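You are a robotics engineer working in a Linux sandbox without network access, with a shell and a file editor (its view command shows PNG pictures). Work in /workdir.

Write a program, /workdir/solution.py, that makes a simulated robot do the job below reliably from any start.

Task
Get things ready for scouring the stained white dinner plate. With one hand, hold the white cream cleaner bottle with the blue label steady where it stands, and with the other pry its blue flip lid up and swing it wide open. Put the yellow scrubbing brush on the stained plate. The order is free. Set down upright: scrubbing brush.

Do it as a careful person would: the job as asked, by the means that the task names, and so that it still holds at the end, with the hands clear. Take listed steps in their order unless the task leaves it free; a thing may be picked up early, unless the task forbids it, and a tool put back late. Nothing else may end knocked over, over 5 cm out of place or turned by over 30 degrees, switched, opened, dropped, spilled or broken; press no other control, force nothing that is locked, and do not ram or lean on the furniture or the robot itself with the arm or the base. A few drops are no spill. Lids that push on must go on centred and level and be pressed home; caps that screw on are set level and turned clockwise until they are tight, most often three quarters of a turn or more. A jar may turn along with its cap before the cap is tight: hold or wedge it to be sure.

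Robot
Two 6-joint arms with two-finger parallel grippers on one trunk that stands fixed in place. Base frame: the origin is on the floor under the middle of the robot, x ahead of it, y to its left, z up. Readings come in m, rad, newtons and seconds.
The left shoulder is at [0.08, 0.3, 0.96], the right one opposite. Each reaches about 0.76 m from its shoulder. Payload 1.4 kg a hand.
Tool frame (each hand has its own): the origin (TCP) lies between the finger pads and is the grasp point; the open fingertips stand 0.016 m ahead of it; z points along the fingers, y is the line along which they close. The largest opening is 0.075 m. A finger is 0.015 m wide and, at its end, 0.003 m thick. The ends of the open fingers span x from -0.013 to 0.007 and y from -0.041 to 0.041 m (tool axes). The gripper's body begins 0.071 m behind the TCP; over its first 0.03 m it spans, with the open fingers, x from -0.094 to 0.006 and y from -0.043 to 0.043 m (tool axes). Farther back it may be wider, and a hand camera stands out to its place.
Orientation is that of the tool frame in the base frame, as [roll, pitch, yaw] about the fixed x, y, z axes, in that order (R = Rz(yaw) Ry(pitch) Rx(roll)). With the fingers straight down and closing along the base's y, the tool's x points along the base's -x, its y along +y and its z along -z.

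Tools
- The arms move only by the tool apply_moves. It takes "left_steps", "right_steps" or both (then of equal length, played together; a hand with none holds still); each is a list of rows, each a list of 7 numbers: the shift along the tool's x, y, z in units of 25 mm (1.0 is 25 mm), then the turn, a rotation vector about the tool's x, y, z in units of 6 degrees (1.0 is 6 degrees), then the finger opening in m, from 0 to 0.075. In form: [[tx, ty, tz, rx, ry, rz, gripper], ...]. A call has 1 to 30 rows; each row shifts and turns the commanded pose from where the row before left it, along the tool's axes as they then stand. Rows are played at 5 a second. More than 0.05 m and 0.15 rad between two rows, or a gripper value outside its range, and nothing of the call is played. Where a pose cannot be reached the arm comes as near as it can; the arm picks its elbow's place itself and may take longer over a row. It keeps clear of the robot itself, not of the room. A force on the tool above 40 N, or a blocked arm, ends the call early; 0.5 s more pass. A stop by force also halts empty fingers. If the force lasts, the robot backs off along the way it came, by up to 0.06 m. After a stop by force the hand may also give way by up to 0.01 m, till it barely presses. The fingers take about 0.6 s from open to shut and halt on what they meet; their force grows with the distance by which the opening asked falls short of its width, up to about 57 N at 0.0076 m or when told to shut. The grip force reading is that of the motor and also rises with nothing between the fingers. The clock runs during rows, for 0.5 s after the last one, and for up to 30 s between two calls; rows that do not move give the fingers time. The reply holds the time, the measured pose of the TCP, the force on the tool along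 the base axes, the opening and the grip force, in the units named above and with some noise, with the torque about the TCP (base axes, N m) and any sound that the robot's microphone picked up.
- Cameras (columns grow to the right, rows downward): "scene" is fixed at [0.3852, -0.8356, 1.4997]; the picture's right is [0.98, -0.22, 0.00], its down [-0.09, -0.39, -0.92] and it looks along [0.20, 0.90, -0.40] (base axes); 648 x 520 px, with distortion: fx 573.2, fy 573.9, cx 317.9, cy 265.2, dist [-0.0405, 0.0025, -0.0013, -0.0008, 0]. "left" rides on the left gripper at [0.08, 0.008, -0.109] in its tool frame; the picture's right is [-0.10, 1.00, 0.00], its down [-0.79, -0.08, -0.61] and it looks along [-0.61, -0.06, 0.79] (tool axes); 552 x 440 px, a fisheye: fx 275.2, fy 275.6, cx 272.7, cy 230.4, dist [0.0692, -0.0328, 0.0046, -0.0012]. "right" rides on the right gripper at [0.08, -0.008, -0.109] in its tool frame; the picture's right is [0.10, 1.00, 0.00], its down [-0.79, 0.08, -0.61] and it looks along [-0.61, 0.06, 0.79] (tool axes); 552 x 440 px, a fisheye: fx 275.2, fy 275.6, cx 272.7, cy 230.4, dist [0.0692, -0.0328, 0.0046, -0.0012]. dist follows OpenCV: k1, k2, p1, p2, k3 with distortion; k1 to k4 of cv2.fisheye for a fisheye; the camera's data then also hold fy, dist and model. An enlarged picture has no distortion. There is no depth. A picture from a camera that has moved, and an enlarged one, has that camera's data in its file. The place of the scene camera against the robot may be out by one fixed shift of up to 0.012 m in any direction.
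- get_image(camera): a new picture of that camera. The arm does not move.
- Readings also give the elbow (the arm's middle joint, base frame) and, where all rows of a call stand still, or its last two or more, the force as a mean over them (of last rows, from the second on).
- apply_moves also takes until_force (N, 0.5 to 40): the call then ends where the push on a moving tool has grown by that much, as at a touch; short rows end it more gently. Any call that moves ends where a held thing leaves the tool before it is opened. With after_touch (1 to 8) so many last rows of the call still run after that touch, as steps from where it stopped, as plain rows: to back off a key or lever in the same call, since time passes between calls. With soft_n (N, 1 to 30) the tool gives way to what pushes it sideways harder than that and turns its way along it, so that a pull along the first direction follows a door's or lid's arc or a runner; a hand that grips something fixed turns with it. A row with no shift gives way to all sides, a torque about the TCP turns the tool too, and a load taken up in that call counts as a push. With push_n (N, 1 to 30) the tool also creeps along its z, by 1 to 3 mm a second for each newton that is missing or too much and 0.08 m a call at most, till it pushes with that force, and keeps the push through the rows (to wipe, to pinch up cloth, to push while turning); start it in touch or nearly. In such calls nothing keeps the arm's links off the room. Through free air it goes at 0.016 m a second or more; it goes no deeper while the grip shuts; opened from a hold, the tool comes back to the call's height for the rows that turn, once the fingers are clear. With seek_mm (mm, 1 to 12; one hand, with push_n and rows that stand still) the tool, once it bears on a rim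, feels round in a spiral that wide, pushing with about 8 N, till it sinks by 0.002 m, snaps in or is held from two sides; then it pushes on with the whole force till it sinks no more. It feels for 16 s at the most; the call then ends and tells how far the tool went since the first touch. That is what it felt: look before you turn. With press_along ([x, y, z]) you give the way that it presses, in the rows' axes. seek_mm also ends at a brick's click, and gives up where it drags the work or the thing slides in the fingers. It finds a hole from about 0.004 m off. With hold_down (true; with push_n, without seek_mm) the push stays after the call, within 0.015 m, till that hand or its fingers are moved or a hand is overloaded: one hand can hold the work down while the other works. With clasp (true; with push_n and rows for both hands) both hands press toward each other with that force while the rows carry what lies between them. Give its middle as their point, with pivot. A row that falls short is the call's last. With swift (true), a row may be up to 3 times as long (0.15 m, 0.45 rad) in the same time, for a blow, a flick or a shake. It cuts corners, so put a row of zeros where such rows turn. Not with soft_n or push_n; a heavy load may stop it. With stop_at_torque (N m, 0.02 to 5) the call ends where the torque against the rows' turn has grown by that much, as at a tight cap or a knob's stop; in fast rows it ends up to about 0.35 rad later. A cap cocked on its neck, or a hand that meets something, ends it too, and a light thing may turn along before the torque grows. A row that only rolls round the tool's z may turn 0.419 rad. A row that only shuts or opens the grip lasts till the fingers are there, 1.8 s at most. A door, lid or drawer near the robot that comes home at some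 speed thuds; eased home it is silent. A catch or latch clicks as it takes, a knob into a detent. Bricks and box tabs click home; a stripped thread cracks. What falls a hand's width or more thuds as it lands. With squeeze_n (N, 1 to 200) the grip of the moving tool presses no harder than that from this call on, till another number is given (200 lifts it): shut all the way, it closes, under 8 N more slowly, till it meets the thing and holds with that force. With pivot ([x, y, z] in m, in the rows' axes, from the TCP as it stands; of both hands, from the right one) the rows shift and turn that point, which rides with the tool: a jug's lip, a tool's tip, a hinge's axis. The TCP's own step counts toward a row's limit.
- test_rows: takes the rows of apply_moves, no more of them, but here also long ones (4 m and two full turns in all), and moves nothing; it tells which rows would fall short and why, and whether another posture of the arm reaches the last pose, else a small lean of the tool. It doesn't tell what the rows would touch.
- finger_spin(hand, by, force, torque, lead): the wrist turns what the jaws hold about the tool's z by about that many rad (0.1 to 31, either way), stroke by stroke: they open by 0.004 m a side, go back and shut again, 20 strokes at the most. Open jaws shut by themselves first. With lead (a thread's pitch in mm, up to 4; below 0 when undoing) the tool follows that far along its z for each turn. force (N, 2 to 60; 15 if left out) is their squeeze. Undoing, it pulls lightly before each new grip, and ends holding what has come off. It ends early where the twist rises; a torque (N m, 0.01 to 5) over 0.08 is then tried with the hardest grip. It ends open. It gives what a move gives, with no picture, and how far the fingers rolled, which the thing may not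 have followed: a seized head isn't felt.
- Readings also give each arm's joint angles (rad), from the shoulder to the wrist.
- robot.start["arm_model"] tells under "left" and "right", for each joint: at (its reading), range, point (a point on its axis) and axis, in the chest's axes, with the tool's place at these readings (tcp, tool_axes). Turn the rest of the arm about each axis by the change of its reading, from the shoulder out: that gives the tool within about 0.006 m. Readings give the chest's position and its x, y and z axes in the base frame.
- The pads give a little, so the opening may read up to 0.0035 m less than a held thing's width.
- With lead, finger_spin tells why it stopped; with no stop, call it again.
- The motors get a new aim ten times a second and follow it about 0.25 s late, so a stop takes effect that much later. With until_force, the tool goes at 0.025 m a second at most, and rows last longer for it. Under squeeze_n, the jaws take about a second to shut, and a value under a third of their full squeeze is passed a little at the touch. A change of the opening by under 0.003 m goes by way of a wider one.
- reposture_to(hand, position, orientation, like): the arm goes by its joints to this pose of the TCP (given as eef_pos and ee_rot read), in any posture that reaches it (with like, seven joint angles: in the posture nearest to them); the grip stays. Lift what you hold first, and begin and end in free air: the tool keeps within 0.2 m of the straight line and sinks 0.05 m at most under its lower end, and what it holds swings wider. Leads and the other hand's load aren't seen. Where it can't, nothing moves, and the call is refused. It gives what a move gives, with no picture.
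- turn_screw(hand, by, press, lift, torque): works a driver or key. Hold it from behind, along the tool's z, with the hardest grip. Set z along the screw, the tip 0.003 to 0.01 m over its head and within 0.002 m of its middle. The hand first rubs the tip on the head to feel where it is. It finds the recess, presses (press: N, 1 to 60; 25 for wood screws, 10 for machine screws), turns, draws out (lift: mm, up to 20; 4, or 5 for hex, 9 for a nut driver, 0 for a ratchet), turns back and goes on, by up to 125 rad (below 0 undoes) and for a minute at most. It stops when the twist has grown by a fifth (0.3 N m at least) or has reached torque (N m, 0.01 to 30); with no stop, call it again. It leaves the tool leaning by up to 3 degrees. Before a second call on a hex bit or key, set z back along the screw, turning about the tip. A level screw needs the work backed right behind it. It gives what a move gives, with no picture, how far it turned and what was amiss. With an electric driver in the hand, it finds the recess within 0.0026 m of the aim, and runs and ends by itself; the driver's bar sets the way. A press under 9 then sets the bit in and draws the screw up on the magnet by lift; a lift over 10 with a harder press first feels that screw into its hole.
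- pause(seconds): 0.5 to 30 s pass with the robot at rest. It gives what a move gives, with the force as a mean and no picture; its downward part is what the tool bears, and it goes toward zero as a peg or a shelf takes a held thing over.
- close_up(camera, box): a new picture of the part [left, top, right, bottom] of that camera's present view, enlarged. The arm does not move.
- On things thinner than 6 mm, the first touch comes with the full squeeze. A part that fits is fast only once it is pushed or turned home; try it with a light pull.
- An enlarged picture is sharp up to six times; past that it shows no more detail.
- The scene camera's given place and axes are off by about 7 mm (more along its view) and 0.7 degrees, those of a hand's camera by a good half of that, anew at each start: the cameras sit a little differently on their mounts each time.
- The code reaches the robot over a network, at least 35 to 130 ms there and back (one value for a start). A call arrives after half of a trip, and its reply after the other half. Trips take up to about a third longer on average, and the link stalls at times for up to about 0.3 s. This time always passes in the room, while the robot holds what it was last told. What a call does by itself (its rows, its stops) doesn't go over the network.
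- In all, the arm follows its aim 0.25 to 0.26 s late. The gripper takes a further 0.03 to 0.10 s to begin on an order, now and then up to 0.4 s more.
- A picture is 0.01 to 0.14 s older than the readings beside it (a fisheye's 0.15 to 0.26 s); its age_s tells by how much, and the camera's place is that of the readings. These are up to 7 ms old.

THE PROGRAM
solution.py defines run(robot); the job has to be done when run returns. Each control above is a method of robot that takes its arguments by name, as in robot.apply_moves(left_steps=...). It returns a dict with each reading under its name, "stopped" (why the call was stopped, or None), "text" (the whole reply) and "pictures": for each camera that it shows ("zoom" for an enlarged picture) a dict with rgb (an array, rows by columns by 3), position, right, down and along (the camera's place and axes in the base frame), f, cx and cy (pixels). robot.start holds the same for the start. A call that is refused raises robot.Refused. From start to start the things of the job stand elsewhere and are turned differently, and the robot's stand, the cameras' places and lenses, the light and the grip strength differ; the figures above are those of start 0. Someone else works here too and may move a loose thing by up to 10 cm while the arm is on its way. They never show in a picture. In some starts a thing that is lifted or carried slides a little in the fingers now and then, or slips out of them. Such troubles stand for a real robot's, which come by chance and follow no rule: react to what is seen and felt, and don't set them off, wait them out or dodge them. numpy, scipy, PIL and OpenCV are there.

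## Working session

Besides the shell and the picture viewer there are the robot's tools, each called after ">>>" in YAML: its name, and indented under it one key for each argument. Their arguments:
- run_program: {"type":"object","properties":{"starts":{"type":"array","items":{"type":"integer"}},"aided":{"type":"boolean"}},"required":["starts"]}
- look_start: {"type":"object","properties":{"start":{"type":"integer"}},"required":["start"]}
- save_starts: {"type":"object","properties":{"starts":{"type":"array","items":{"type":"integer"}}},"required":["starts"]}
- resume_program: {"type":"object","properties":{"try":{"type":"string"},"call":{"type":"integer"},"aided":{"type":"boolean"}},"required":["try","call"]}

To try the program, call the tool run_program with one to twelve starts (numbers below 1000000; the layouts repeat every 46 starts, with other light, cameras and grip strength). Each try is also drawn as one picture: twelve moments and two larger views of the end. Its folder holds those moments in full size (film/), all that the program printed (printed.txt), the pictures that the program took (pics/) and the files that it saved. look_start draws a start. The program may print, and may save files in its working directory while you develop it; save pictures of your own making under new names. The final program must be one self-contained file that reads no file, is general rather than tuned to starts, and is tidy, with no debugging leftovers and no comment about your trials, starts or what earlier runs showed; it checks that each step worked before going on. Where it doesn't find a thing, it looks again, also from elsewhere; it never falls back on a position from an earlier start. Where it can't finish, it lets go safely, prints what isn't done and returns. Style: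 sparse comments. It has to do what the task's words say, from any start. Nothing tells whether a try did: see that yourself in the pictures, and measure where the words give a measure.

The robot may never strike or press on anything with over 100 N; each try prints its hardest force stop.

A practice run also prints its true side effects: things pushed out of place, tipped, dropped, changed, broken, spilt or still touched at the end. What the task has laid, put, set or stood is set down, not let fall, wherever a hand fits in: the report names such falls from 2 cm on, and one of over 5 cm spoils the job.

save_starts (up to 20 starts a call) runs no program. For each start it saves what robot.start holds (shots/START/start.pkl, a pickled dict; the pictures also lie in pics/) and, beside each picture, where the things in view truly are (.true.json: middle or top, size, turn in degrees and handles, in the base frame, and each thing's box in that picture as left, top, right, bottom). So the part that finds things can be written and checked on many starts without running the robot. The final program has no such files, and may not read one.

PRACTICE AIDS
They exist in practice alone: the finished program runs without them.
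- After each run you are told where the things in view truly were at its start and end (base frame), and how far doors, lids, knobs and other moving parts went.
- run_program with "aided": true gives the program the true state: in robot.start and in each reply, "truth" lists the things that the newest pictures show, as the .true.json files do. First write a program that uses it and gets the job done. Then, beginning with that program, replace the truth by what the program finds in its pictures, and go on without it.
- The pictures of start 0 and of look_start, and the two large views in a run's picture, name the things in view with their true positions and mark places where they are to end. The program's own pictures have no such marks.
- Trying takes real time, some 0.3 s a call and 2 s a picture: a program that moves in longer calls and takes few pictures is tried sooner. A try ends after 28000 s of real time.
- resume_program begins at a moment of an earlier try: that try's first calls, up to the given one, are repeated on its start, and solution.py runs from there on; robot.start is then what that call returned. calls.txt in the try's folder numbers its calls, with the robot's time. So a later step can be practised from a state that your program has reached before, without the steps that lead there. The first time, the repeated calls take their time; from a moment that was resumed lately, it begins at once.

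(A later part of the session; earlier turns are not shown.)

```bash
cd /workdir; ls; wc -l src/*; cat dev/build.sh
```

```text
dev
pics
runs
shots
solution.py
src
src_v1
src_v10
src_v2
src_v3
src_v4
src_v5
src_v6
src_v7a
src_v7b
src_v7c
src_v8
src_v9
start0
  454 src/1_vision.py
  311 src/2_plan.py
  524 src/3_robot.py
 1289 total
cd /workdir; cat src/[0-9]*.py > solution.py
if [ "$1" != final ]; then cat dev/hook.py >> solution.py; echo "_VERBOSE=${1:-0}" >> solution.py; [ -n "$2" ] && cat $2 >> solution.py; fi; python -c "import ast;ast.parse(open('solution.py').read())"
```

```bash
cd /workdir; cat src/2_plan.py
```

```text
# ---------------------------------------------------------------- arms and plans

UPPER, FORE, WRIST, BEND = 0.264, 0.2521, 0.074, 13.8
TCP = np.array([0.0435, 0, 0.1666])
LOWEST, HIGHEST = np.array([-147, -88, 0, -88, -88, -118]), np.array([147, 118, 175, 88, 88, 118])
OPEN, STANDOFF, LIFT, SHOULDER = 0.075, 0.09, 0.058, -0.06
PRY_HEIGHTS = 0.0025, 0.0045, 0.001, 0.006


def tool(heading, tilt):
    """Fingers toward the heading, tilted down, closing level."""
    return spin(Z, heading) @ spin(Y, 90 + np.asarray(tilt))


def trunk(side):
    return np.array([0.06, 0.3 * side, 0.96])


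def posture(side, T):
    """Joint angles (degrees) for tool poses, and how much reach (m) the arm has to spare there."""
    x, y, z = (T[..., :3, k] for k in range(3))
    w = apply(T, -TCP)[..., 0, :] - trunk(side)
    out = unit(w * [1, 1, 0])
    pitch = (np.arctan2((z * out).sum(-1), z[..., 2]) + 1) % (2 * np.pi) - 1
    r, h = (w * out).sum(-1) - 0.02 - WRIST * np.sin(pitch), w[..., 2] - WRIST * np.cos(pitch)
    elbow = np.arccos(np.clip((r * r + h * h - UPPER ** 2 - FORE ** 2) / (2 * UPPER * FORE), -1, 1))
    lean = np.arctan2(r, h) - np.arctan2(FORE * np.sin(elbow), UPPER + FORE * np.cos(elbow))
    axis = out * np.cos(pitch)[..., None] - Z * np.sin(pitch)[..., None]
    swivel = np.arcsin(np.clip((z * np.cross(Z, out)).sum(-1), -1, 1))
    roll = np.arctan2(-(y * axis).sum(-1), (x * axis).sum(-1))
    q = np.stack([np.arctan2(w[..., 1], w[..., 0]), lean, elbow, pitch - lean - elbow, swivel, roll], -1)
    return np.degrees(q) + [0, 0, BEND, -BEND, 0, 0], UPPER + FORE - np.hypot(r, h)


def links(side, q):
    """Frames of the forearm, the wrist and the tool."""
    q = np.moveaxis(q, -1, 0)
    shoulder = shift(trunk(side)) @ spin(Z, q[0]) @ shift(0.02 * X) @ spin(Y, q[1])
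    forearm = shoulder @ shift(UPPER * Z) @ spin(Y, q[2] - BEND)
    wrist = forearm @ shift(FORE * Z) @ spin(Y, q[3] + BEND) @ shift(WRIST * Z)
    return forearm, wrist, wrist @ spin(X, -q[4]) @ spin(Z, q[5]) @ shift(TCP)


FOREARM = np.array([[0, 0, z, 0.045] for z in np.linspace(0, FORE, 5)])
MOTORS = np.array([[0, 0, 0, 0.038], [-0.07, 0, 0, 0.04]])
PALM = np.array([[x, y, -0.086, 0.019] for x in (-0.077, -0.044, -0.011) for y in (-0.03, 0, 0.03)]
                + [[-0.0435, 0, -0.125, 0.033], [0.02, 0, -0.115, 0.014]]
                + [[0.05, 0, -0.115, 0.012], [0.08, 0, -0.109, 0.022]])
SIGHTLINE = np.linspace([0.07, 0, -0.095, 0], [0.015, 0, -0.02, 0], 8)
FINGER = [(0.009, 0.006, 1), (-0.012, 0.008, 2), (-0.036, 0.012, 3), (-0.06, 0.015, 4)]


def limbs(side, q, opening=None):
    """Balls that fill an arm; without an opening, the fingers are left out."""
    fingers = [[0.005 - r - (0.009 - z) * k / max(n - 1, 1), s * (opening / 2 + r), z, r]
               for z, r, n in FINGER for k in range(n) for s in (-1, 1) if opening is not None]
    shapes = FOREARM, MOTORS, np.vstack([PALM] + fingers)
    return np.concatenate([carried(T, balls) for T, balls in zip(links(side, q), shapes)], -2)


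def gap(balls, others):
    flat = balls.reshape(-1, 4)
    nearest = (cdist(flat[:, :3], others[:, :3]) - others[:, 3]).min(1) - flat[:, 3]
    return nearest.reshape(balls.shape[:-1]).min(-1)


def headroom(balls):
    return (balls[..., 2] - balls[..., 3]).min(-1) - COUNTER


def unease(room, wanted):
    """No cost with the wanted room to spare, 1 with a third of it, and steeply more below."""
    return (np.maximum(1 - room / wanted, 0) * 1.5) ** 2 + 2000 * np.maximum(0.004 - room, 0)


def strain(side, T, opening, obstacles, target=None):
    """Cost of tool poses. The fingers alone may touch the target."""
    q, reach = posture(side, T)
    slack = np.minimum(reach, 0.002 * np.minimum(q - LOWEST, HIGHEST - q).min(-1))
    cost, near = unease(slack, 0.03), slack > -0.01
    cost = np.where(near, cost, cost + 100)
    if near.any():
        body = limbs(side, q[near], opening)
        cost[near] += unease(headroom(body), 0.025)
        cost[near] += unease(gap(body, obstacles), 0.035)
        if target is not None:
            cost[near] += unease(gap(body[:, :len(FOREARM) + len(MOTORS) + len(PALM)], target), 0.015)
    return cost


def grid(*values):
    return np.array(list(product(*values)), float).T


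def route(side, start, goal, opening, obstacles):
    """Tool poses along the cheapest of many two-leg paths of the joints."""
    a, b = posture(side, np.stack([start, goal]))[0]
    detours = np.random.default_rng(0).normal(size=(150, 6)) * [15, 20, 20, 20, 10, 0] * np.c_[np.linspace(0, 1.5, 150)]
    via, t = ((a + b) / 2 + detours)[:, None], np.c_[np.linspace(0, 1, 11)[1:]]
    q = np.concatenate([a + (via - a) * t, via + (b - via) * t], 1)
    body, poses = limbs(side, q, opening), links(side, q)[2]
    cost = unease(gap(body, obstacles), 0.08) + unease(headroom(body), 0.05)
    cost += unease(0.002 * np.minimum(q - LOWEST - [0, 0, BEND, 0, 0, 0], HIGHEST - q).min(-1), 0.02)
    cost += unease(poses[..., 0, 3] - 0.15, 0.05) + unease(1.45 - body[..., 2].max(-1), 0.05)
    return poses[np.argmin(cost.mean(1) + 0.003 * norm(detours, axis=1))]


def shortfall(side, T):
    """How far a pose lies beyond the reach of a bent arm; a straight one reads its own friction as a great force."""
    return max(0.0065 - posture(side, T)[1], 0)


def reachable(side, T):
    return shift(shortfall(side, T) * unit(trunk(side) - T[:3, 3])) @ T


def difference(a, b):
    """Shift and turn (degrees) from pose a to pose b, in a's axes."""
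    d = inv(a) @ b
    return d[:3, 3], np.degrees(Rotation.from_matrix(d[:3, :3]).as_rotvec())


def between(a, b, share):
    """The pose that lies this share of the way from a to b."""
    T = shift(a[:3, 3] + share * (b - a)[..., :3, 3])
    turn = Rotation.from_matrix(a[:3, :3].T @ b[..., :3, :3]).as_rotvec()
    T[..., :3, :3] = a[:3, :3] @ Rotation.from_rotvec(share * turn).as_matrix()
    return T


def backed(T, distance, rise=0.0):
    """The pose drawn back along the fingers, but never downward."""
    return shift(rise * Z - distance * unit(np.minimum(T[..., :3, 2], [1, 1, 0]))) @ T


Grips = namedtuple("Grips", "poses costs opening")  # tool poses in the brush's frame
Carry = namedtuple("Carry", "cost side grip opening spot", defaults=[None] * 4)


def astride():
    """Over the handle of a standing brush."""
    tilts = 16, 20, 25, 30, 37, 45, 55, 68
    end, roll, tilt, offset = grid((0, 180), range(-36, 37, 12), tilts, (0, 0.016, 0.032))
    poses = shift(BRUSH.bar) @ spin(Z, end) @ along(-X, offset) @ spin(X, roll) @ shift(-0.004 * Z) @ tool(0, tilt)
    return Grips(poses, 20 * offset + abs(tilt - 37) / 60 + (roll / 20) ** 2, 0.06)


def looped(brush, point, leans, opening):
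    """With one finger in the loop of a fallen brush; the finger's flare must pass the handle's legs."""
    way, (skew, lean, roll) = np.sign(brush[6]), grid(range(-63, 64, 9), leans, (-90, 90))
    poses = shift(np.multiply(point, [1, way, 1])) @ spin(X, way * lean) @ tool(skew - 90 * way, 0) @ spin(Z, roll)
    costs = (skew / 45) ** 2 + ((lean - 5) / 20) ** 2 + 100 * (way * poses[:, 1, 0] > 0.5)
    return Grips(poses @ shift(-0.008 * Z), costs, opening)


def pick_costs(side, brush, grips, obstacles):
    picks = BRUSH.pose(brush) @ grips.poses
    cost = grips.costs + strain(side, picks, grips.opening, obstacles[side], BRUSH.solid(brush))
    return cost + 0.5 * strain(side, backed(picks, STANDOFF, 0.02), grips.opening, obstacles[side])


def plan_carry(brush, grips, spots, extra, obstacles):
    """The best hand, grip and spot to set the brush on."""
    goals, plans = np.stack([BRUSH.pose(spot) for spot in spots]), [Carry(np.inf)]
    for side in (1, -1):
        cost = pick_costs(side, brush, grips, obstacles)
        for k in np.flatnonzero(cost < min(20, cost.min() + 8)):
            grip = grips.poses[k]
            pick, drops = BRUSH.pose(brush) @ grip, goals @ grip
            way = shift(LIFT * Z) @ np.stack([between(pick, drops, share) for share in (0.15, 0.35, 0.6, 0.8, 1)])
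            swept = carried(way @ inv(grip), BRUSH.balls)
            total = unease(np.minimum(gap(swept, obstacles[side]), headroom(swept)), 0.025)
            total = (total + 0.5 * strain(side, way, 0.03, obstacles[side])).max(0)
            total += cost[k] + extra + 0.5 * strain(side, drops, 0.03, obstacles[side])
            plans.append(Carry(total.min(), side, grip, grips.opening, spots[total.argmin()]))
    return min(plans, key=lambda plan: plan.cost)


def plate_spots(plate, swings):
    """Spots on the plate, the brush's length toward the nearer arm, and their costs."""
    outward = unit(min((plate[:2] - trunk(side)[:2] for side in (1, -1)), key=norm))
    swing, end, short = grid(swings, (0, 180), np.linspace(0, 0.05, 6))
    spots = [[*(plate[:2] - distance * outward), COUNTER + 0.011, 0, 0, azimuth(outward) + turn, 0]
             for distance, turn in zip(short, swing + end)]
    return np.array(spots), (short / 0.02) ** 2 + abs(swing) / 100


def counter_spots(brush, origin, turns, roll, obstacles):
    """Spots near the brush or where it first stood, within easy reach but off the counter's edge, and their costs."""
    places = [brush[:2]] + [origin[:2]] * int(norm((origin - brush)[:2]) > 0.05)
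    offsets = [(0, 0), (0, -0.07), (0, 0.07)] + [(0.02, -0.08), (0.02, 0.08), (0, -0.13), (0, 0.13)] * bool(roll)
    spots = np.array([[np.clip(0.55, x - 0.06, x + 0.02) - back, y + aside, COUNTER, 0, 0, brush[5] + turn, roll]
                      for (x, y), (back, aside), turn in product(places, offsets, turns)])
    room = gap(np.stack([BRUSH.solid(spot) for spot in spots]), np.vstack(list(obstacles.values())))
    return spots, 3 + 10 * norm((spots - brush)[:, :2], axis=1) + unease(room, 0.05)


def plan_placing(brush, plate, origin, obstacles):
    """The carry to the plate or, where no grip suits both ends, to a spot that turns the brush for it."""
    grips = astride()
    direct = plan_carry(brush, grips, *plate_spots(plate, range(-30, 31, 10)), obstacles)
    if direct.cost < 6:
        return direct
    spots, costs = counter_spots(brush, origin, (-90, -60, -30, 30, 60, 90), 0, obstacles)
    costs += [plan_carry(spot, grips, *plate_spots(plate, [0]), obstacles).cost for spot in spots]
    return min(direct, plan_carry(brush, grips, spots, costs, obstacles), key=lambda plan: plan.cost)


def plan_centring(brush, plate, obstacles):
    """The slide that takes the brush nearer the plate's middle; the handle's near corner gives the longest reach."""
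    end, roll, tilt = grid((0, 180), range(-24, 25, 12), (16, 18, 20, 25, 30, 37))
    poses = shift(BRUSH.bar) @ spin(Z, end) @ shift([-0.052, 0, -0.004]) @ spin(X, roll) @ tool(0, tilt)
    grips = Grips(poses @ shift(-0.007 * Z), abs(tilt - 25) / 60 + (roll / 15) ** 2, 0.06)
    spots, extra = plate_spots(plate, range(-30, 31, 10))
    gain = norm(brush[:2] - plate[:2]) - norm(spots[:, :2] - plate[:2], axis=1)
    extra = 3 * extra + (wrap(spots[:, 5] - brush[5]) / 25) ** 2 + 100 * (gain < 0.01)
    ends, plans = np.stack([BRUSH.pose(spot) for spot in spots])[:, None] @ grips.poses, []
    for side in (1, -1):
        cost = pick_costs(side, brush, grips, obstacles) + strain(side, ends, 0.03, obstacles[side]) + extra[:, None]
        n, k = np.unravel_index(cost.argmin(), cost.shape)
        plans.append(Carry(cost[n, k], side, grips.poses[k], grips.opening, spots[n]))
    return min(plans, key=lambda plan: plan.cost)


def plan_righting(brush, origin, obstacles):
    """Stands a fallen brush up by its handle or, where that cannot be had, first shifts it by its block."""
    handle, block = looped(brush, BRUSH.bar, (0, 10, 20), 0.04), looped(brush, BRUSH.block, (-30, -15, 0, 15), 0.066)
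    direct = plan_carry(brush, handle, *counter_spots(brush, origin, range(0, 360, 20), 0, obstacles), obstacles)
    if direct.cost < 9:
        return direct
    spots, costs = counter_spots(brush, origin, range(0, 360, 30), np.sign(brush[6]) * BRUSH.fallen, obstacles)
    costs += [3 + 2 * min(pick_costs(side, spot, handle, obstacles).min() for side in (1, -1)) for spot in spots]
    return min(direct, plan_carry(brush, block, spots, costs, obstacles), key=lambda plan: plan.cost)


def pinches(angle, heading, tilt, height=0.0025):
    """Tool poses, in the bottle's frame, that take the lid by its sides; a shut one just above the seam."""
    if angle < 15:
        return shift(apply(CAP.swing(angle), height * Z)[0]) @ tool(heading, tilt) @ shift([-0.0055, 0, -0.004])
    return shift(apply(CAP.swing(angle), 0.005 * Z)[0] + 0.002 * Z) @ tool(heading, tilt) @ shift(-0.002 * Z)


def plan_stroke(side, bottle, obstacles, holder, shunned=()):
    """Gives (cost, heading and tilt in the bottle's frame, the degrees to swing), away from the shunned directions."""
    obstacles = np.vstack([obstacles, holder + [0, 0, 0, 0.008]])
    facing, skew, tilt = grid((90, -90), range(-40, 41, 8), range(-30, 61, 6))
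    start, plans = pinches(bottle[6], facing + skew, tilt), []
    cost = (skew / 25) ** 2 + strain(side, frame(bottle) @ start, 0.06, obstacles, BOTTLE.solid(bottle))
    cost += 0.3 * strain(side, backed(frame(bottle) @ start, STANDOFF, 0.02), 0.06, obstacles)
    sightline = carried(frame(bottle) @ start, SIGHTLINE)
    cost += unease(np.maximum(gap(sightline, holder) + 0.02, 0.004), 0.04) * (4 if bottle[6] < 15 else 1)
    cost += (np.minimum(tilt + 6, 0) / 12) ** 2  # from far below, the bottle's shoulder hides the lid
    cost += sum(3 * np.exp(40 * ((frame(bottle) @ start)[:, :3, 2] @ way - 1)) for way in shunned)
    worst = 0
    for turn in (12, 24, 36):
        ends = frame(bottle) @ CAP.swing(turn) @ start
        worst = np.maximum(worst, strain(side, ends, 0.04, obstacles, BOTTLE.solid(bottle)))
        middle = tilt + np.sign(facing) * turn / 2
        total = cost + worst + ((middle - 10) / 40) ** 2 + (36 / turn - 1) * (2 if bottle[6] < 15 else 1)
        k = total.argmin()
        plans.append((total[k], facing[k] + skew[k], tilt[k], turn))
    return min(plans)


def bottle_grips():
    """Tool poses in the bottle's frame and their costs: across its flat body or, from any side, round its shoulder."""
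    end, skew, tilt, height, depth = grid((0, 180), range(-21, 22, 7), (4, 12, 20), (-0.11, -0.09), (0.002, 0.016))
    body = along(Z, height) @ tool(end + skew, tilt) @ along(-Z, depth)
    costs = (skew / 12) ** 2 + 30 * depth * (1 + abs(skew) / 4) + abs(tilt - 12) / 40
    heading, tilt, depth = grid(range(0, 360, 12), (-26, -18, -10), (0.002, 0.008))
    shoulder = shift(-0.03 * Z) @ tool(heading, tilt) @ along(-Z, depth)
    return np.vstack([body, shoulder]), np.r_[costs, 4 + 60 * depth]


GRIPS, GRIP_COSTS = bottle_grips()


def grip_costs(side, bottle, obstacles):
    holds = frame(bottle) @ GRIPS
    cost = GRIP_COSTS + strain(side, holds, 0.06, obstacles, BOTTLE.solid(bottle))
    cost += 0.5 * unease(posture(side, holds @ shift(0.01 * Z))[1], 0.005) * (GRIPS[:, 2, 3] > SHOULDER)
    return cost + 0.5 * strain(side, backed(holds, STANDOFF, 0.02), OPEN, obstacles)


def plan_hold(bottle, obstacles):
    """Gives (cost, side, grip) of the hold that leaves the other hand the most room at the lid."""
    best = 30, None, None
    for side in (1, -1):
        cost = grip_costs(side, bottle, obstacles)
        for k in np.argsort(cost)[:40]:
            total, holder = cost[k], limbs(side, posture(side, frame(bottle) @ GRIPS[k])[0], 0.05)
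            for angle, weight in ((0, 1), (112, 0.5), (60, 0.5)):
                if total < best[0]:
                    total += weight * plan_stroke(-side, np.r_[bottle[:6], angle], obstacles, holder)[0]
            if total < best[0]:
                best = total, side, GRIPS[k]
    return best


def nearest_hold(bottle, obstacles, least):
    """Gives (place, side, grip) for the nearest place, at least so far off, where both hands can work on the bottle."""
    far = max((1, -1), key=lambda side: norm(bottle[:3] - trunk(side)))
    for distance in (0, 0.01, 0.02, 0.03, 0.04, 0.05, 0.06, 0.08, 0.1, 0.14):
        if distance >= least:
            place = np.r_[bottle[:2] + distance * unit((trunk(far) - bottle[:3])[:2]), bottle[2:]]
            cost, side, grip = plan_hold(place, obstacles)
            if side and (cost < 20 or not distance):
                return place, side, grip
    return None, None, None
```

```bash
cd /workdir; cat src/3_robot.py | head -420
```

```text
# ---------------------------------------------------------------- the robot

class Trouble(Exception):
    """A step did not work."""


class Camera:
    def __init__(self, robot, name):
        self.robot, self.name, self.lens, self.error = robot, name, None, np.zeros(3)

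    def view(self, pose, points=None, margin=0.0):
        """The whole picture, or an enlarged one round the points. The pose is that of what carries the camera."""
        error = pose[:3, :3] @ self.error
        if points is None or self.lens is None:
            view = View(self.robot.get_image(camera=self.name)["pictures"][self.name], error)
            self.lens = view.moved(inv(pose))
            if points is None:
                return view
        box = self.lens.moved(pose).box(points, margin)
        return View(self.robot.close_up(camera=self.name, box=box)["pictures"]["zoom"], error)


class Arm:
    def __init__(self, robot, side, pair):
        self.robot, self.side, self.pair, self.name = robot, side, pair, "left" if side > 0 else "right"
        self.camera = Camera(robot, self.name)
        self.rest = shift([0.27, 0.3 * side, 1.15]) @ tool(-25 * side, 48)
        self.aside = shift([0.22, 0.52 * side, 1.28]) @ tool(60 * side, -15)
        self.reset(robot.start)
        self.jaw, self.wide, self.exit, self.sag, self.touching = OPEN, OPEN, None, np.zeros(3), False

    def read(self, reply):
        self.pose = shift(reply[self.name + "_eef_pos"])
        self.pose[:3, :3] = Rotation.from_euler("xyz", reply[self.name + "_ee_rot"]).as_matrix()
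        self.opening = reply[self.name + "_opening"]

    def reset(self, reply):
        self.read(reply)
        self.aim, self.bias = self.pose, np.eye(4)  # the commanded pose is bias @ aim

    def view(self, points=None, margin=0.0):
        return self.camera.view(self.pose, points, margin)

    def solid(self):
        return limbs(self.side, posture(self.side, self.pose)[0], self.opening)

    def play(self, rows, **options):
        for k in range(0, len(rows), 30):
            reply = self.robot.apply_moves(**{self.name + "_steps": rows[k:k + 30]}, **options)
            if reply["stopped"]:
                for arm in self.pair.values():  # a stop leaves both hands aimed at where they are
                    arm.reset(reply)
                raise Trouble(f"the {self.name} hand was stopped: {reply['stopped']}")
            if any("out of reach" in key for key in reply):
                return self.reset(reply)
            self.read(reply)

    def move(self, *poses, step=0.012, turn=4.0):
        rows = []
        for goal in (reachable(self.side, T) for T in poses):
            offset, rotation = difference(self.aim, goal)
            n = int(max(norm(offset) / step, norm(rotation) / turn)) + 1
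            shifts = offset / n @ spin(rotation, np.arange(n) / n)[:, :3, :3]
            rows += [[*(row / 0.025), *(rotation / n / 6), self.jaw] for row in shifts]
            self.aim = goal
        self.play(np.array(rows).tolist())

    def jaws(self, opening, squeeze=200):
        self.jaw, self.wide = opening, opening or self.wide
        self.play([[0, 0, 0, 0, 0, 0, opening]] * 3, squeeze_n=squeeze)

    def settle(self, goal, free=False):
        """Goes there, shakes off the joints' friction and makes up for the rest; gives how far off it stays.

        In free air it learns how far the arm sags. Much more than that elsewhere is a touch, and is not pushed against.
        """
        for _ in range(3):
            goal = reachable(self.side, goal)
            q = posture(self.side, goal)[0]
            sway = np.outer([1, -0.9, 0.75, -0.6, 0.45, -0.3, 0.15, 0, 0], [0.8, 0.8, -1.1, 1.4, -1.8, 2.2])
            self.move(goal)
            self.move(*links(self.side, q + sway)[2], step=0.04, turn=8)
            command = self.bias @ self.aim
            stretch, play = (command - self.pose)[:3, 3], [0.008, 0.008, 0.016]
            self.sag = stretch if free else self.sag
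            excess = stretch - np.clip(stretch, self.sag - play, self.sag + play)
            self.aim, self.touching = shift(excess) @ self.pose, excess.any()
            self.bias = command @ inv(self.aim)
            offset, rotation = difference(self.pose, goal)
            if norm(offset) < 0.002 and norm(rotation) < 1.5:
                break
        return norm(offset)

    def route(self, goal, obstacles):
        return route(self.side, self.aim, reachable(self.side, goal), self.opening, obstacles)

    def travel(self, *poses):
        """Moves fast and comes to rest, since a picture is older than its readings."""
        self.move(*poses, poses[-1], poses[-1], step=0.035, turn=8)

    def carry(self, *poses):
        """Goes from pose to pose, making up for how far the arm sags."""
        for pose in poses:
            self.move(shift(0.9 * (self.aim - self.pose)[2, 3] * Z) @ pose, step=0.02)

    def slide(self, end):
        """Draws what the hand holds to a pose, making up for how far the arm trails, and then stops pulling."""
        for _ in range(4):
            self.move(shift((self.aim - self.pose)[:3, 3] * [0.9, 0.9, 0]) @ end, step=0.005, turn=2)
        self.move(shift((self.pose - end)[:3, 3] * [1, 1, 0]) @ end)

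    def lower(self):
        """Goes down till what the hand holds bears on something."""
        for _ in range(14):
            before = self.pose[2, 3]
            self.move(shift(-0.01 * Z) @ self.aim, step=0.005)
            if before - self.pose[2, 3] < 0.005 and self.pose[2, 3] - self.aim[2, 3] > 0.012:
                break
        self.move(shift((self.pose[2, 3] - self.aim[2, 3] - 0.003) * Z) @ self.aim)

    def press(self, steps):
        """Presses what the hand holds onto the counter, making up for how the arm gives way."""
        start = self.pose
        for _ in range(steps):
            self.move(shift(-0.012 * Z) @ start @ inv(self.pose) @ self.aim)

    def prepare(self):
        """Rises clear of the counter and checks its camera against its own fingertips."""
        x, y, z = self.pose[:3, 3]
        self.travel(shift([min(x, 0.27), y, max(z, 0.93)]) @ tool(0, 80), shift([0.26, y, max(z, 1.05)]) @ tool(0, 65),
                    self.rest, shift([0.27, 0.38 * self.side, 1.25]) @ tool(15 * self.side, 10))
        errors = []
        for tilt in (0, -20, -10):  # the median over three backgrounds
            self.travel(self.aside @ spin(Y, tilt))
            error = mount_error(self.view(apply(self.pose, FINGERTIPS), 0.028).moved(inv(self.pose)))
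            errors += [error] * (error is not None)
        if errors:
            self.camera.error = np.median(errors, 0)
        self.travel(self.rest)


class Job:
    def __init__(self, robot):
        self.arms = {}
        self.arms.update({side: Arm(robot, side, self.arms) for side in (1, -1)})
        self.scene = Camera(robot, "scene")
        self.known, self.glimpses, self.shunned, self.holder, self.home, self.origin = {}, {}, [], None, None, None
        self.set_down, self.lid_touched, self.pries, self.alarms, self.short = False, False, 0, 0, 0.0

    def obstacles(self, side=None, but=None):
        things = [thing.solid(x) for thing, x in self.known.items() if thing is not but]
        return np.vstack(things + ([self.arms[-side].solid()] if side else []))

    # ------------------------------------------------------------ looking

    def lookouts(self):
        """The fixed camera, the hands' cameras, then all again with the arms elsewhere."""
        yield self.scene, np.eye(4)
        for arm in self.arms.values():
            yield arm.camera, arm.pose
        for arm in self.arms.values():
            arm.exit = 0.0, 0.0
            arm.travel(arm.aside)
            yield self.scene, np.eye(4)
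            for heading in (0, -50):
                arm.travel(arm.rest, shift(arm.rest[:3, 3]) @ tool(heading * arm.side, 58))
                yield arm.camera, arm.pose
            self.withdraw(arm)

    def look(self, thing, camera, pose):
        """The quality and the parameters of the thing's best fit from one lookout."""
        fixed, best = camera is self.scene, (0.0, None)
        lean = 1 if fixed and thing is not BRUSH else 4
        spread = [0.1, 0.1, 0.012 if fixed else 0.03, lean, lean, 10, 0.2]
        last = [self.known[thing]] if thing in self.known else []
        for x in last + candidates(camera.view(pose), thing):
            x = np.r_[x[:6], (last or [x])[0][6:]]
            view = camera.view(pose, thing.corners(x), 0.06)
            if fixed and thing is BRUSH:
                view.hide(BOTTLE.solid(self.known[BOTTLE]), x[:3])
            for y, doubt in thing.stances(x):
                quality, y = locate(view, thing, turned(y, thing.yaws), 0.04, spread)
                doubt += 0.01 * max(norm(y[3:5]) - 10, 0) + 5 * max(abs(y[2] - x[2]) - 2.5 * spread[2], 0)
                best = max(best, (quality * thing.whole(view, y) - doubt, y), key=lambda item: item[0])
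                if best[0] > 0.8:
                    break
            if best[0] > thing.sure:
                break
        quality, x = best
        if quality > thing.sure and thing is PLATE and fixed:
            camera.error[2] += COUNTER - x[2]
        if quality > thing.likely and thing is BOTTLE and self.lid_touched:
            x[6] = locate_lid(camera.view(pose, x[:3] + 0.01 * Z, 0.07), x, [x[6], *LID_ANGLES])[1][6]
        return best

    def find(self, thing):
        quality, x = self.glimpses.pop(thing, (0.0, None))
        for n, (camera, pose) in enumerate(self.lookouts()):
            better, seen = self.look(thing, camera, pose)
            if better > quality:
                agrees = quality > thing.likely and norm((seen - x)[:2]) < 0.08 and norm((seen - x)[6:]) < 30
                if agrees and thing is BRUSH and camera is not self.scene:  # a hand's camera misjudges far places
                    seen[:2] = x[:2]
                quality, x = better, seen
            if quality > (thing.sure if n < 2 or thing is PLATE else thing.likely):
                break
        for arm in self.arms.values():
            self.withdraw(arm)
        if quality <= thing.likely:
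            raise Trouble(f"the {thing.name} is not to be seen")
        if thing is BRUSH and (norm(x[3:5]) > 6 or self.off_centre(x) < 0.06):  # wholly or partly on the plate
            self.known[thing] = np.r_[x[:2], COUNTER + 0.008, x[3:]]
        else:
            self.known[thing] = np.r_[standing(thing, x, x[5])[:6], x[6:]]

    def drift(self, thing):
        """How far the fixed camera sees a thing moved since it was found."""
        x = self.known[thing]
        arms = np.vstack([arm.solid() for arm in self.arms.values()])
        view = self.scene.view(np.eye(4), thing.corners(x), 0.11).hide(arms, x[:3])
        guesses = turned(x, x[5] + np.array([0, -20, 20]))
        quality, now = locate(view, thing, guesses, 0.11, [0.1, 0.1, 0.004, 1, 1, 10, 0.2])
        moved = (now - x)[:3] * [1, 1, 0]
        return moved * (quality > 0.72 and norm(moved) > 0.025)

    def expect(self, thing):
        """Breaks off if the thing has been moved; after a few such alarms, the hand's own sight decides."""
        if self.alarms < 3 and self.drift(thing).any():
            self.alarms += 1
            if thing is BOTTLE:
                self.home = None
            raise Trouble(f"the {thing.name} has been moved")

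    def hand_view(self, arm, x, points, margin):
        view = arm.view(points, margin)
        return view if self.holder is None else view.hide(carried(frame(x), self.holder) + [0, 0, 0, 0.004], x[:3])

    def sight(self, arm, thing, x, radius):
        """The thing's parameters as this hand sees them."""
        view = self.hand_view(arm, x, thing.corners(x), radius + 0.01)
        spread = [radius / 2] * 3 + ([4, 4, 5, 0.2] if radius > 0.03 else [1.5, 1.5, 2, 0.2])
        guesses = [x] + [np.r_[x[:3] + d, x[3:]] for d in product((-radius / 4, radius / 4), repeat=3)]
        quality, seen = locate(view, thing, guesses, radius, spread)
        if quality < thing.least:
            raise Trouble(f"the {arm.name} hand does not see the {thing.name} where it was")
        return seen

    def sight_lid(self, arm, x, angles):
        view = self.hand_view(arm, x, CAP.corners(x), 0.022)
        quality, seen = locate_lid(view, x, angles)
        if quality < 0.7 and self.lid_touched:
            quality, seen = locate_lid(view, x, [*angles, *LID_ANGLES])
        if quality < 0.4:
            raise Trouble(f"the {arm.name} hand does not see the lid")
        self.known[BOTTLE][6] = seen[6]
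        return seen

    # ------------------------------------------------------------ coming and going

    def approach(self, arm, thing, grip, loose=True):
        """Brings the open fingers to a grip, by sight; gives the thing's parameters as this hand sees them."""
        x, arm.exit = self.known[thing], (0.0, 0.0)
        path = arm.route(backed(thing.pose(x) @ grip, STANDOFF, 0.02), self.obstacles(arm.side))
        for leg in (path[:13], path[13:]):
            arm.travel(*leg)
            if loose:
                self.expect(thing)
        x = self.sight(arm, thing, x, 0.05)
        for distance in (0.07, 0.035, 0):
            arm.exit = STANDOFF - distance, 0.02
            if arm.settle(backed(thing.pose(x) @ grip, distance), free=distance > 0.05) > 0.014:
                raise Trouble(f"something is in the {arm.name} hand's way")
            if distance:
                x = self.sight(arm, thing, x, 0.015)
        return x

    def withdraw(self, arm):
        if arm.exit is not None:
            distance, rise = arm.exit
            arm.jaws(arm.wide)
            arm.move(backed(arm.aim, distance / 2), backed(arm.aim, distance, rise))
            arm.exit = 0.0, 0.0
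            arm.travel(*arm.route(arm.rest, self.obstacles(arm.side)))
            arm.exit = None

    # ------------------------------------------------------------ the brush

    def off_centre(self, brush):
        return norm(brush[:2] - self.known[PLATE][:2])

    def brush_placed(self):
        brush = self.known[BRUSH]
        return self.off_centre(brush) < 0.06 and BRUSH.pose(brush)[2, 2] > np.cos(np.radians(15))

    def brush_short(self):
        return self.brush_placed() and self.off_centre(self.known[BRUSH]) > 0.015

    def grasp_brush(self, arm, plan, squeeze=200):
        arm.jaws(plan.opening)
        try:
            seen = self.approach(arm, BRUSH, plan.grip)
        except Trouble:
            quality, x = self.look(BRUSH, arm.camera, arm.pose)
            self.glimpses[BRUSH] = min(quality, BRUSH.sure), x
            raise
        if BRUSH.upright(self.known[BRUSH]):
            arm.exit = 0.02, 0.07
        arm.jaws(0, squeeze)
        if not 0.013 < arm.opening < plan.opening - 0.012:
            raise Trouble("the fingers missed the brush")
        return seen

    def place_brush(self):
        """One carry of the brush: onto the plate, or a step toward that."""
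        brush, self.set_down = self.known[BRUSH], False
        if self.origin is None:
            self.origin = brush
        obstacles = {side: self.obstacles(side, BRUSH) for side in self.arms}
        if BRUSH.upright(brush):
            plan = plan_placing(brush, self.known[PLATE], self.origin, obstacles)
        else:
            plan = plan_righting(brush, self.origin, obstacles)
        if plan.cost > 40:
            raise Trouble("the brush or the plate is out of reach")
        arm = self.arms[plan.side]
        seen = self.grasp_brush(arm, plan)
        try:
            self.carry_brush(arm, plan.grip, plan.spot, seen[2] - brush[2])
        finally:
            if arm.opening > 0.012:
                arm.lower()
            held = arm.pose @ inv(plan.grip)
            self.known[BRUSH] = standing(BRUSH, apply(held, BRUSH.middle)[0], azimuth(held[:3, 0]))
        self.set_down = True

    def carry_brush(self, arm, grip, spot, height_error):
        """Brings the held brush over the spot and corrects by what the fixed camera sees."""
        start, drop = shift(LIFT * Z) @ arm.aim, BRUSH.pose(spot) @ grip
        end = BRUSH.pose(spot) @ inv(BRUSH.pose(self.known[BRUSH])) @ start
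        end[:3, 3] = drop[:3, 3] + (height_error + COUNTER + LIFT - spot[2]) * Z
        arm.carry(start, *(between(start, end, share) for share in np.linspace(0, 1, 8)))
        arm.settle(end, free=True)
        drift = self.drift(PLATE) if spot[2] > COUNTER else np.zeros(3)
        x = np.r_[spot[:3] + (arm.pose - drop)[:3, 3], spot[3:]]
        view = self.scene.view(np.eye(4), BRUSH.corners(x), 0.06)
        quality, found = locate(view, BRUSH, [x], 0.05, [0.02, 0.02, 0.02, 5, 5, 6, 0.2])
        miss = spot[:3] + drift - (found if quality > 0.5 else x)[:3]
        arm.settle(shift(miss * [1, 1, 0]) @ arm.aim, free=True)

    def centre_brush(self):
        """Slides the brush off the rim into the middle of a plate that was too far to carry it to."""
        brush = self.known[BRUSH]
        plan = plan_centring(brush, self.known[PLATE], {side: self.obstacles(side, BRUSH) for side in self.arms})
        if plan.cost > 25:
            raise Trouble("the plate's middle is out of reach")
        arm = self.arms[plan.side]
        self.grasp_brush(arm, plan, 16)
        end = BRUSH.pose(plan.spot) @ inv(BRUSH.pose(brush)) @ arm.pose
        end[2, 3] = arm.pose[2, 3]
        arm.slide(end)
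        arm.lower()
        self.known[BRUSH] = plan.spot

    # ------------------------------------------------------------ the bottle

    def lid_open(self):
        return self.known[BOTTLE][6] > 130

    def check_reach(self, arm, pose):
        if shortfall(arm.side, pose) > 0.01:
            self.short = shortfall(arm.side, pose) + 0.01
            raise Trouble(f"the bottle is too far for the {arm.name} hand")

    def grasp_bottle(self, arm, grip):
        arm.jaws(OPEN)
        seen = self.approach(arm, BOTTLE, grip)
        self.check_reach(arm, frame(seen) @ grip)
        if self.home is None:
            self.home = self.known[BOTTLE].copy()
        arm.jaws(0, 40)
        if not 0.03 < arm.opening < 0.072:
            raise Trouble("the fingers missed the bottle")
        return seen

    def slide_bottle(self, goal):
        bottle, obstacles = self.known[BOTTLE], self.obstacles(but=BOTTLE)
        side = min(self.arms, key=lambda side: norm(bottle[:3] - trunk(side)))
        cost = grip_costs(side, bottle, obstacles) + grip_costs(side, goal, obstacles)
        if cost.min() > 40:
            raise Trouble("the bottle is out of reach")
        arm = self.arms[side]
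        seen = self.grasp_bottle(arm, GRIPS[cost.argmin()])
        arm.slide(frame(seen + goal - bottle) @ inv(frame(seen)) @ arm.pose)
        self.known[BOTTLE] = np.r_[goal[:6], bottle[6]]

    def open_lid(self):
        bottle, obstacles = self.known[BOTTLE], self.obstacles(but=BOTTLE)
        short, self.short = self.short, 0.0
        place, side, grip = nearest_hold(bottle, obstacles, short)
        if side is None:
            raise Trouble("the bottle is out of reach of one hand")
        if short or norm(place - bottle) > 0.025:  # less may be the fixed camera's error, so the hand tries first
            return self.slide_bottle(place)
        holder, opener = self.arms[side], self.arms[-side]
        seen = self.grasp_bottle(holder, grip)
        relaxed = holder.aim
        holder.press(4 if grip[2, 3] > SHOULDER else 2)  # held by its shoulder, only its foot keeps it from tipping
        self.holder = carried(inv(frame(seen)), holder.solid())
        try:
            self.swing_lid(opener)
        except Trouble:
            self.shunned.append(opener.aim[:3, 2])
            raise
        finally:
            self.holder = None
            self.withdraw(opener)
            holder.move(relaxed)
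            self.straighten(holder, opener)
```

```bash
cd /workdir; sed -n 420,530p src/3_robot.py
```

```text
            self.straighten(holder, opener)

    def straighten(self, holder, opener):
        """A stroke can tip the bottle in the grip, about the line of its hinge; if so, this stands it up again."""
        x, pivot = self.known[BOTTLE], holder.pose[:3, 3]
        guesses = [np.r_[x[:3], -angle * frame(x)[:2, 0], x[5:]] for angle in (0, 6, 12, 18)]
        view = opener.view(BOTTLE.corners(x), 0.07).hide(holder.solid(), x[:3])
        quality, seen = locate(view, BOTTLE, guesses, 0.05, [0.03, 0.03, 0.03, 10, 10, 5, 0.2])
        if quality > BOTTLE.likely and norm(seen[3:5]) > 7:
            holder.move(frame(np.r_[pivot, -seen[3:5], 0]) @ shift(-pivot) @ holder.aim, turn=2)

    def swing_lid(self, arm):
        """Pinches the lid by its sides and turns it about its hinge, stroke by stroke, as far as the wrist allows."""
        def stroke(x):
            holder = carried(frame(x), self.holder) + [0, 0, 0, berth]
            return plan_stroke(arm.side, x, self.obstacles(but=BOTTLE), holder, self.shunned)[1:]

        berth, lead, idle, aimed = 0.0, 0.003, 0, 0
        arm.jaws(0.06)
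        x = self.approach(arm, BOTTLE, pinches(self.known[BOTTLE][6], *stroke(self.known[BOTTLE])[:2]), loose=False)
        x = self.sight_lid(arm, x, LID_ANGLES if self.lid_touched else [0])
        while (x[6] < 143 or aimed < 150) and idle < 4:
            heading, tilt, turn = stroke(x)
            height = PRY_HEIGHTS[self.pries % len(PRY_HEIGHTS)]
            for _ in range(4):
                pinch = frame(x) @ pinches(x[6], heading, tilt, height)
                offset, rotation = difference(arm.pose, pinch)
                if norm(offset) < (0.0015 if x[6] < 15 else 0.003) and norm(rotation) < 4:
                    break
                arm.settle(pinch)
                x = self.sight_lid(arm, x, [x[6]])
                if arm.touching and berth < 0.01:
                    berth += 0.004
                    heading, tilt, turn = stroke(x)
            before, self.lid_touched = x[6], True
            self.pries += before < 15
            arm.jaws(0, 200 if before < 15 else 10)
            turn = min(turn, 152 - before) if arm.opening > 0.028 else 0
            if turn:
                share = np.linspace(0, 1, 13)[1:]
                onward = (frame(x) @ CAP.swing(before + turn))[:3, 2]  # the lead takes up the arm's play
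                arm.move(*(along(onward, lead * share) @ frame(x) @ CAP.swing(turn * share) @ inv(frame(x)) @ arm.aim))
            arm.jaws(0.06)
            x[6], aimed = before + 0.95 * turn, before + turn
            x = self.sight_lid(arm, x, before + np.linspace(0, turn + 8, 7) if turn else LID_ANGLES)
            lead = min(lead + 0.005 * (before >= 15 and x[6] < before + turn / 2), 0.013)
            if x[6] < before + 5:
                idle += 1
                self.check_reach(arm, pinch)

    # ------------------------------------------------------------ the whole

    def survey(self):
        """Finds the things anew; gives the first that two searches do not turn up."""
        for thing in (PLATE, BOTTLE, BRUSH):
            if not any(self.attempt(lambda: self.find(thing)) for _ in range(2)):
                return thing
        return None

    def bottle_home(self):
        moved = np.zeros(7) if self.home is None else self.known[BOTTLE] - self.home
        return norm(moved[:2]) < 0.028 and abs(wrap(moved[5])) < 18

    def attempt(self, step):
        """Runs a step and brings both hands back; tells whether it met no trouble."""
        fine = True
        for action in [step] + [lambda arm=arm: self.withdraw(arm) for arm in self.arms.values()] * 2:
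            try:
                action()
            except (Trouble, self.scene.robot.Refused, ValueError, cv2.error) as trouble:
                print(trouble)
                fine = False
        return fine

    def work(self):
        """Takes the steps that are due, looking before each; gives the thing that is missing at the end, if any."""
        goals = ((BRUSH, lambda: self.brush_placed() and self.set_down, self.place_brush, 9),
                 (BRUSH, lambda: not self.brush_short(), self.centre_brush, 2),
                 (BOTTLE, self.lid_open, self.open_lid, 7),
                 (BOTTLE, self.bottle_home, lambda: self.slide_bottle(self.home), 2))
        tries = Counter()
        while (missing := self.survey()) in (None, BRUSH):
            due = [step for thing, done, step, limit in goals
                   if thing is not missing and tries[step] < limit and not done()]
            if not due:
                break
            tries[due[0]] += 1
            self.attempt(due[0])
        return missing


def run(robot):
    job = Job(robot)
    for arm in job.arms.values():
        job.attempt(arm.prepare)
    missing = job.work()
    if missing in (PLATE, BOTTLE):
        print(f"Not done: without the {missing.name} in sight, the job is unfinished or unchecked.")
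        return
    if missing or not job.brush_placed():
        print("Not done: the brush does not stand on the plate.")
    if not job.lid_open():
        print("Not done: the bottle's lid is not wide open.")
    if not job.bottle_home():
        print("Not done: the bottle is not back in its place.")
```

```bash
cd /workdir; ls runs/086_start1183 | head -50; python dev/sum.py 086 1183 | cut -c1-2500; sed -n 140,190p runs/086_start1183/calls.txt | cut -c1-200
```

```text
calls.txt
dbg.txt
film
film.png
fit01.jpg
fit01.pkl
fit02.jpg
fit02.pkl
fit03.jpg
fit03.pkl
fit04.jpg
fit04.pkl
fit05.jpg
fit05.pkl
fit06.jpg
fit06.pkl
fit07.jpg
fit07.pkl
fit08.jpg
fit08.pkl
fit09.jpg
fit09.pkl
fit10.jpg
fit10.pkl
fit100.jpg
fit100.pkl
fit101.jpg
fit101.pkl
fit102.jpg
fit102.pkl
fit103.jpg
fit103.pkl
fit104.jpg
fit104.pkl
fit105.jpg
fit105.pkl
fit106.jpg
fit106.pkl
fit107.jpg
fit107.pkl
fit108.jpg
fit108.pkl
fit109.jpg
fit109.pkl
fit11.jpg
fit11.pkl
fit110.jpg
fit110.pkl
fit111.jpg
fit111.pkl
1183(33) |brush 5.3 -1 h-169 t23 r24 w60 J26 !c47   row 3 (right hand): SLIP;  [] 46Brq0.39 51Brq0.38 67Brq0.4 74Brq0.36 75Brq0.34 76Brq0.39 77Brq0.33 78Brq0.28 79Brq0.29 80Brq0.29 |right 7.0 1 h54 t-0 r90 w40 J17 11Brq0.06 11Brq0.06 11Brq0.07 12Brq0.08 12Brq0.07 12Brq0.05 12Brq0.08 |right 7.1 1 h-135 t-0 r90 w40 J17 14Boq0.12 15Boq0.23 15Boq0.22 15Boq0.23 15Boq0.16 15Boq0.27 15Boq0.18 15Boq0.15 16Boq0.19 16Boq0.15 !c207   ['left : row 7 (row 7: joint 4 at its end ; short by 0.001 m and 0.105 rad)'] 16Boq0.16 16Boq0.23 16Boq0.27 17Boq0.29 17Boq0.31 17Boq0.23 !c227   ['right : row 6 (row 6: joint 4 at its end ; short by 0.002 m and 0.087 rad)'] 17Boq0.21 17Boq0.19 17Boq0.15 * the bottle is not to be seen 17Boq0.12 18Boq0.23 18Boq0.19 18Boq0.22 18Boq0.19 18Boq0.16 18Boq0.15 19Boq0.18 19Boq0.14 !c258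   ['left : row 6 (row 6: joint 4 at its end ; short by 0.001 m and 0.087 rad)'] 19Boq0.14 19Boq0.23 19Boq0.27 20Boq0.3 20Boq0.3 20Boq0.22 !c278   ['right : row 6 (row 6: joint 4 at its end ; short by 0.002 m and 0.07 rad)'] 20Boq0.21 20Boq0.18 20Boq0.17 * the bottle is not to be seen * Not done: without the bottle in sight, the job is unfinish
140 194.1 s apply_moves
141 196.5 s apply_moves
142 197.5 s apply_moves
143 199.9 s apply_moves
144 200.2 s close_up
145 201.6 s apply_moves
146 204.1 s apply_moves
147 204.2 s close_up
148 205.6 s apply_moves
149 208.0 s apply_moves
150 209.4 s apply_moves
151 210.7 s apply_moves
152 211.5 s apply_moves
153 213.1 s apply_moves
154 214.8 s apply_moves
155 216.4 s apply_moves
156 218.0 s apply_moves
157 219.7 s apply_moves
158 221.3 s apply_moves
159 222.9 s apply_moves
160 223.9 s apply_moves
161 226.4 s apply_moves
162 227.2 s apply_moves
163 229.7 s apply_moves
164 230.5 s apply_moves
165 232.9 s apply_moves
166 233.1 s close_up
167 233.9 s apply_moves
168 236.4 s apply_moves
169 237.6 s apply_moves
170 238.7 s apply_moves
171 239.9 s apply_moves
172 240.9 s apply_moves
173 242.2 s apply_moves
174 243.4 s apply_moves
175 244.4 s apply_moves
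176 245.5 s apply_moves
177 246.9 s apply_moves
178 249.3 s apply_moves
179 256.2 s apply_moves
180 257.2 s apply_moves
181 257.4 s get_image
182 257.6 s close_up
183 257.8 s get_image
184 258.5 s close_up
185 258.9 s close_up
186 259.3 s close_up
187 259.7 s get_image
188 260.4 s close_up
189 260.8 s close_up
190 261.2 s close_up
```

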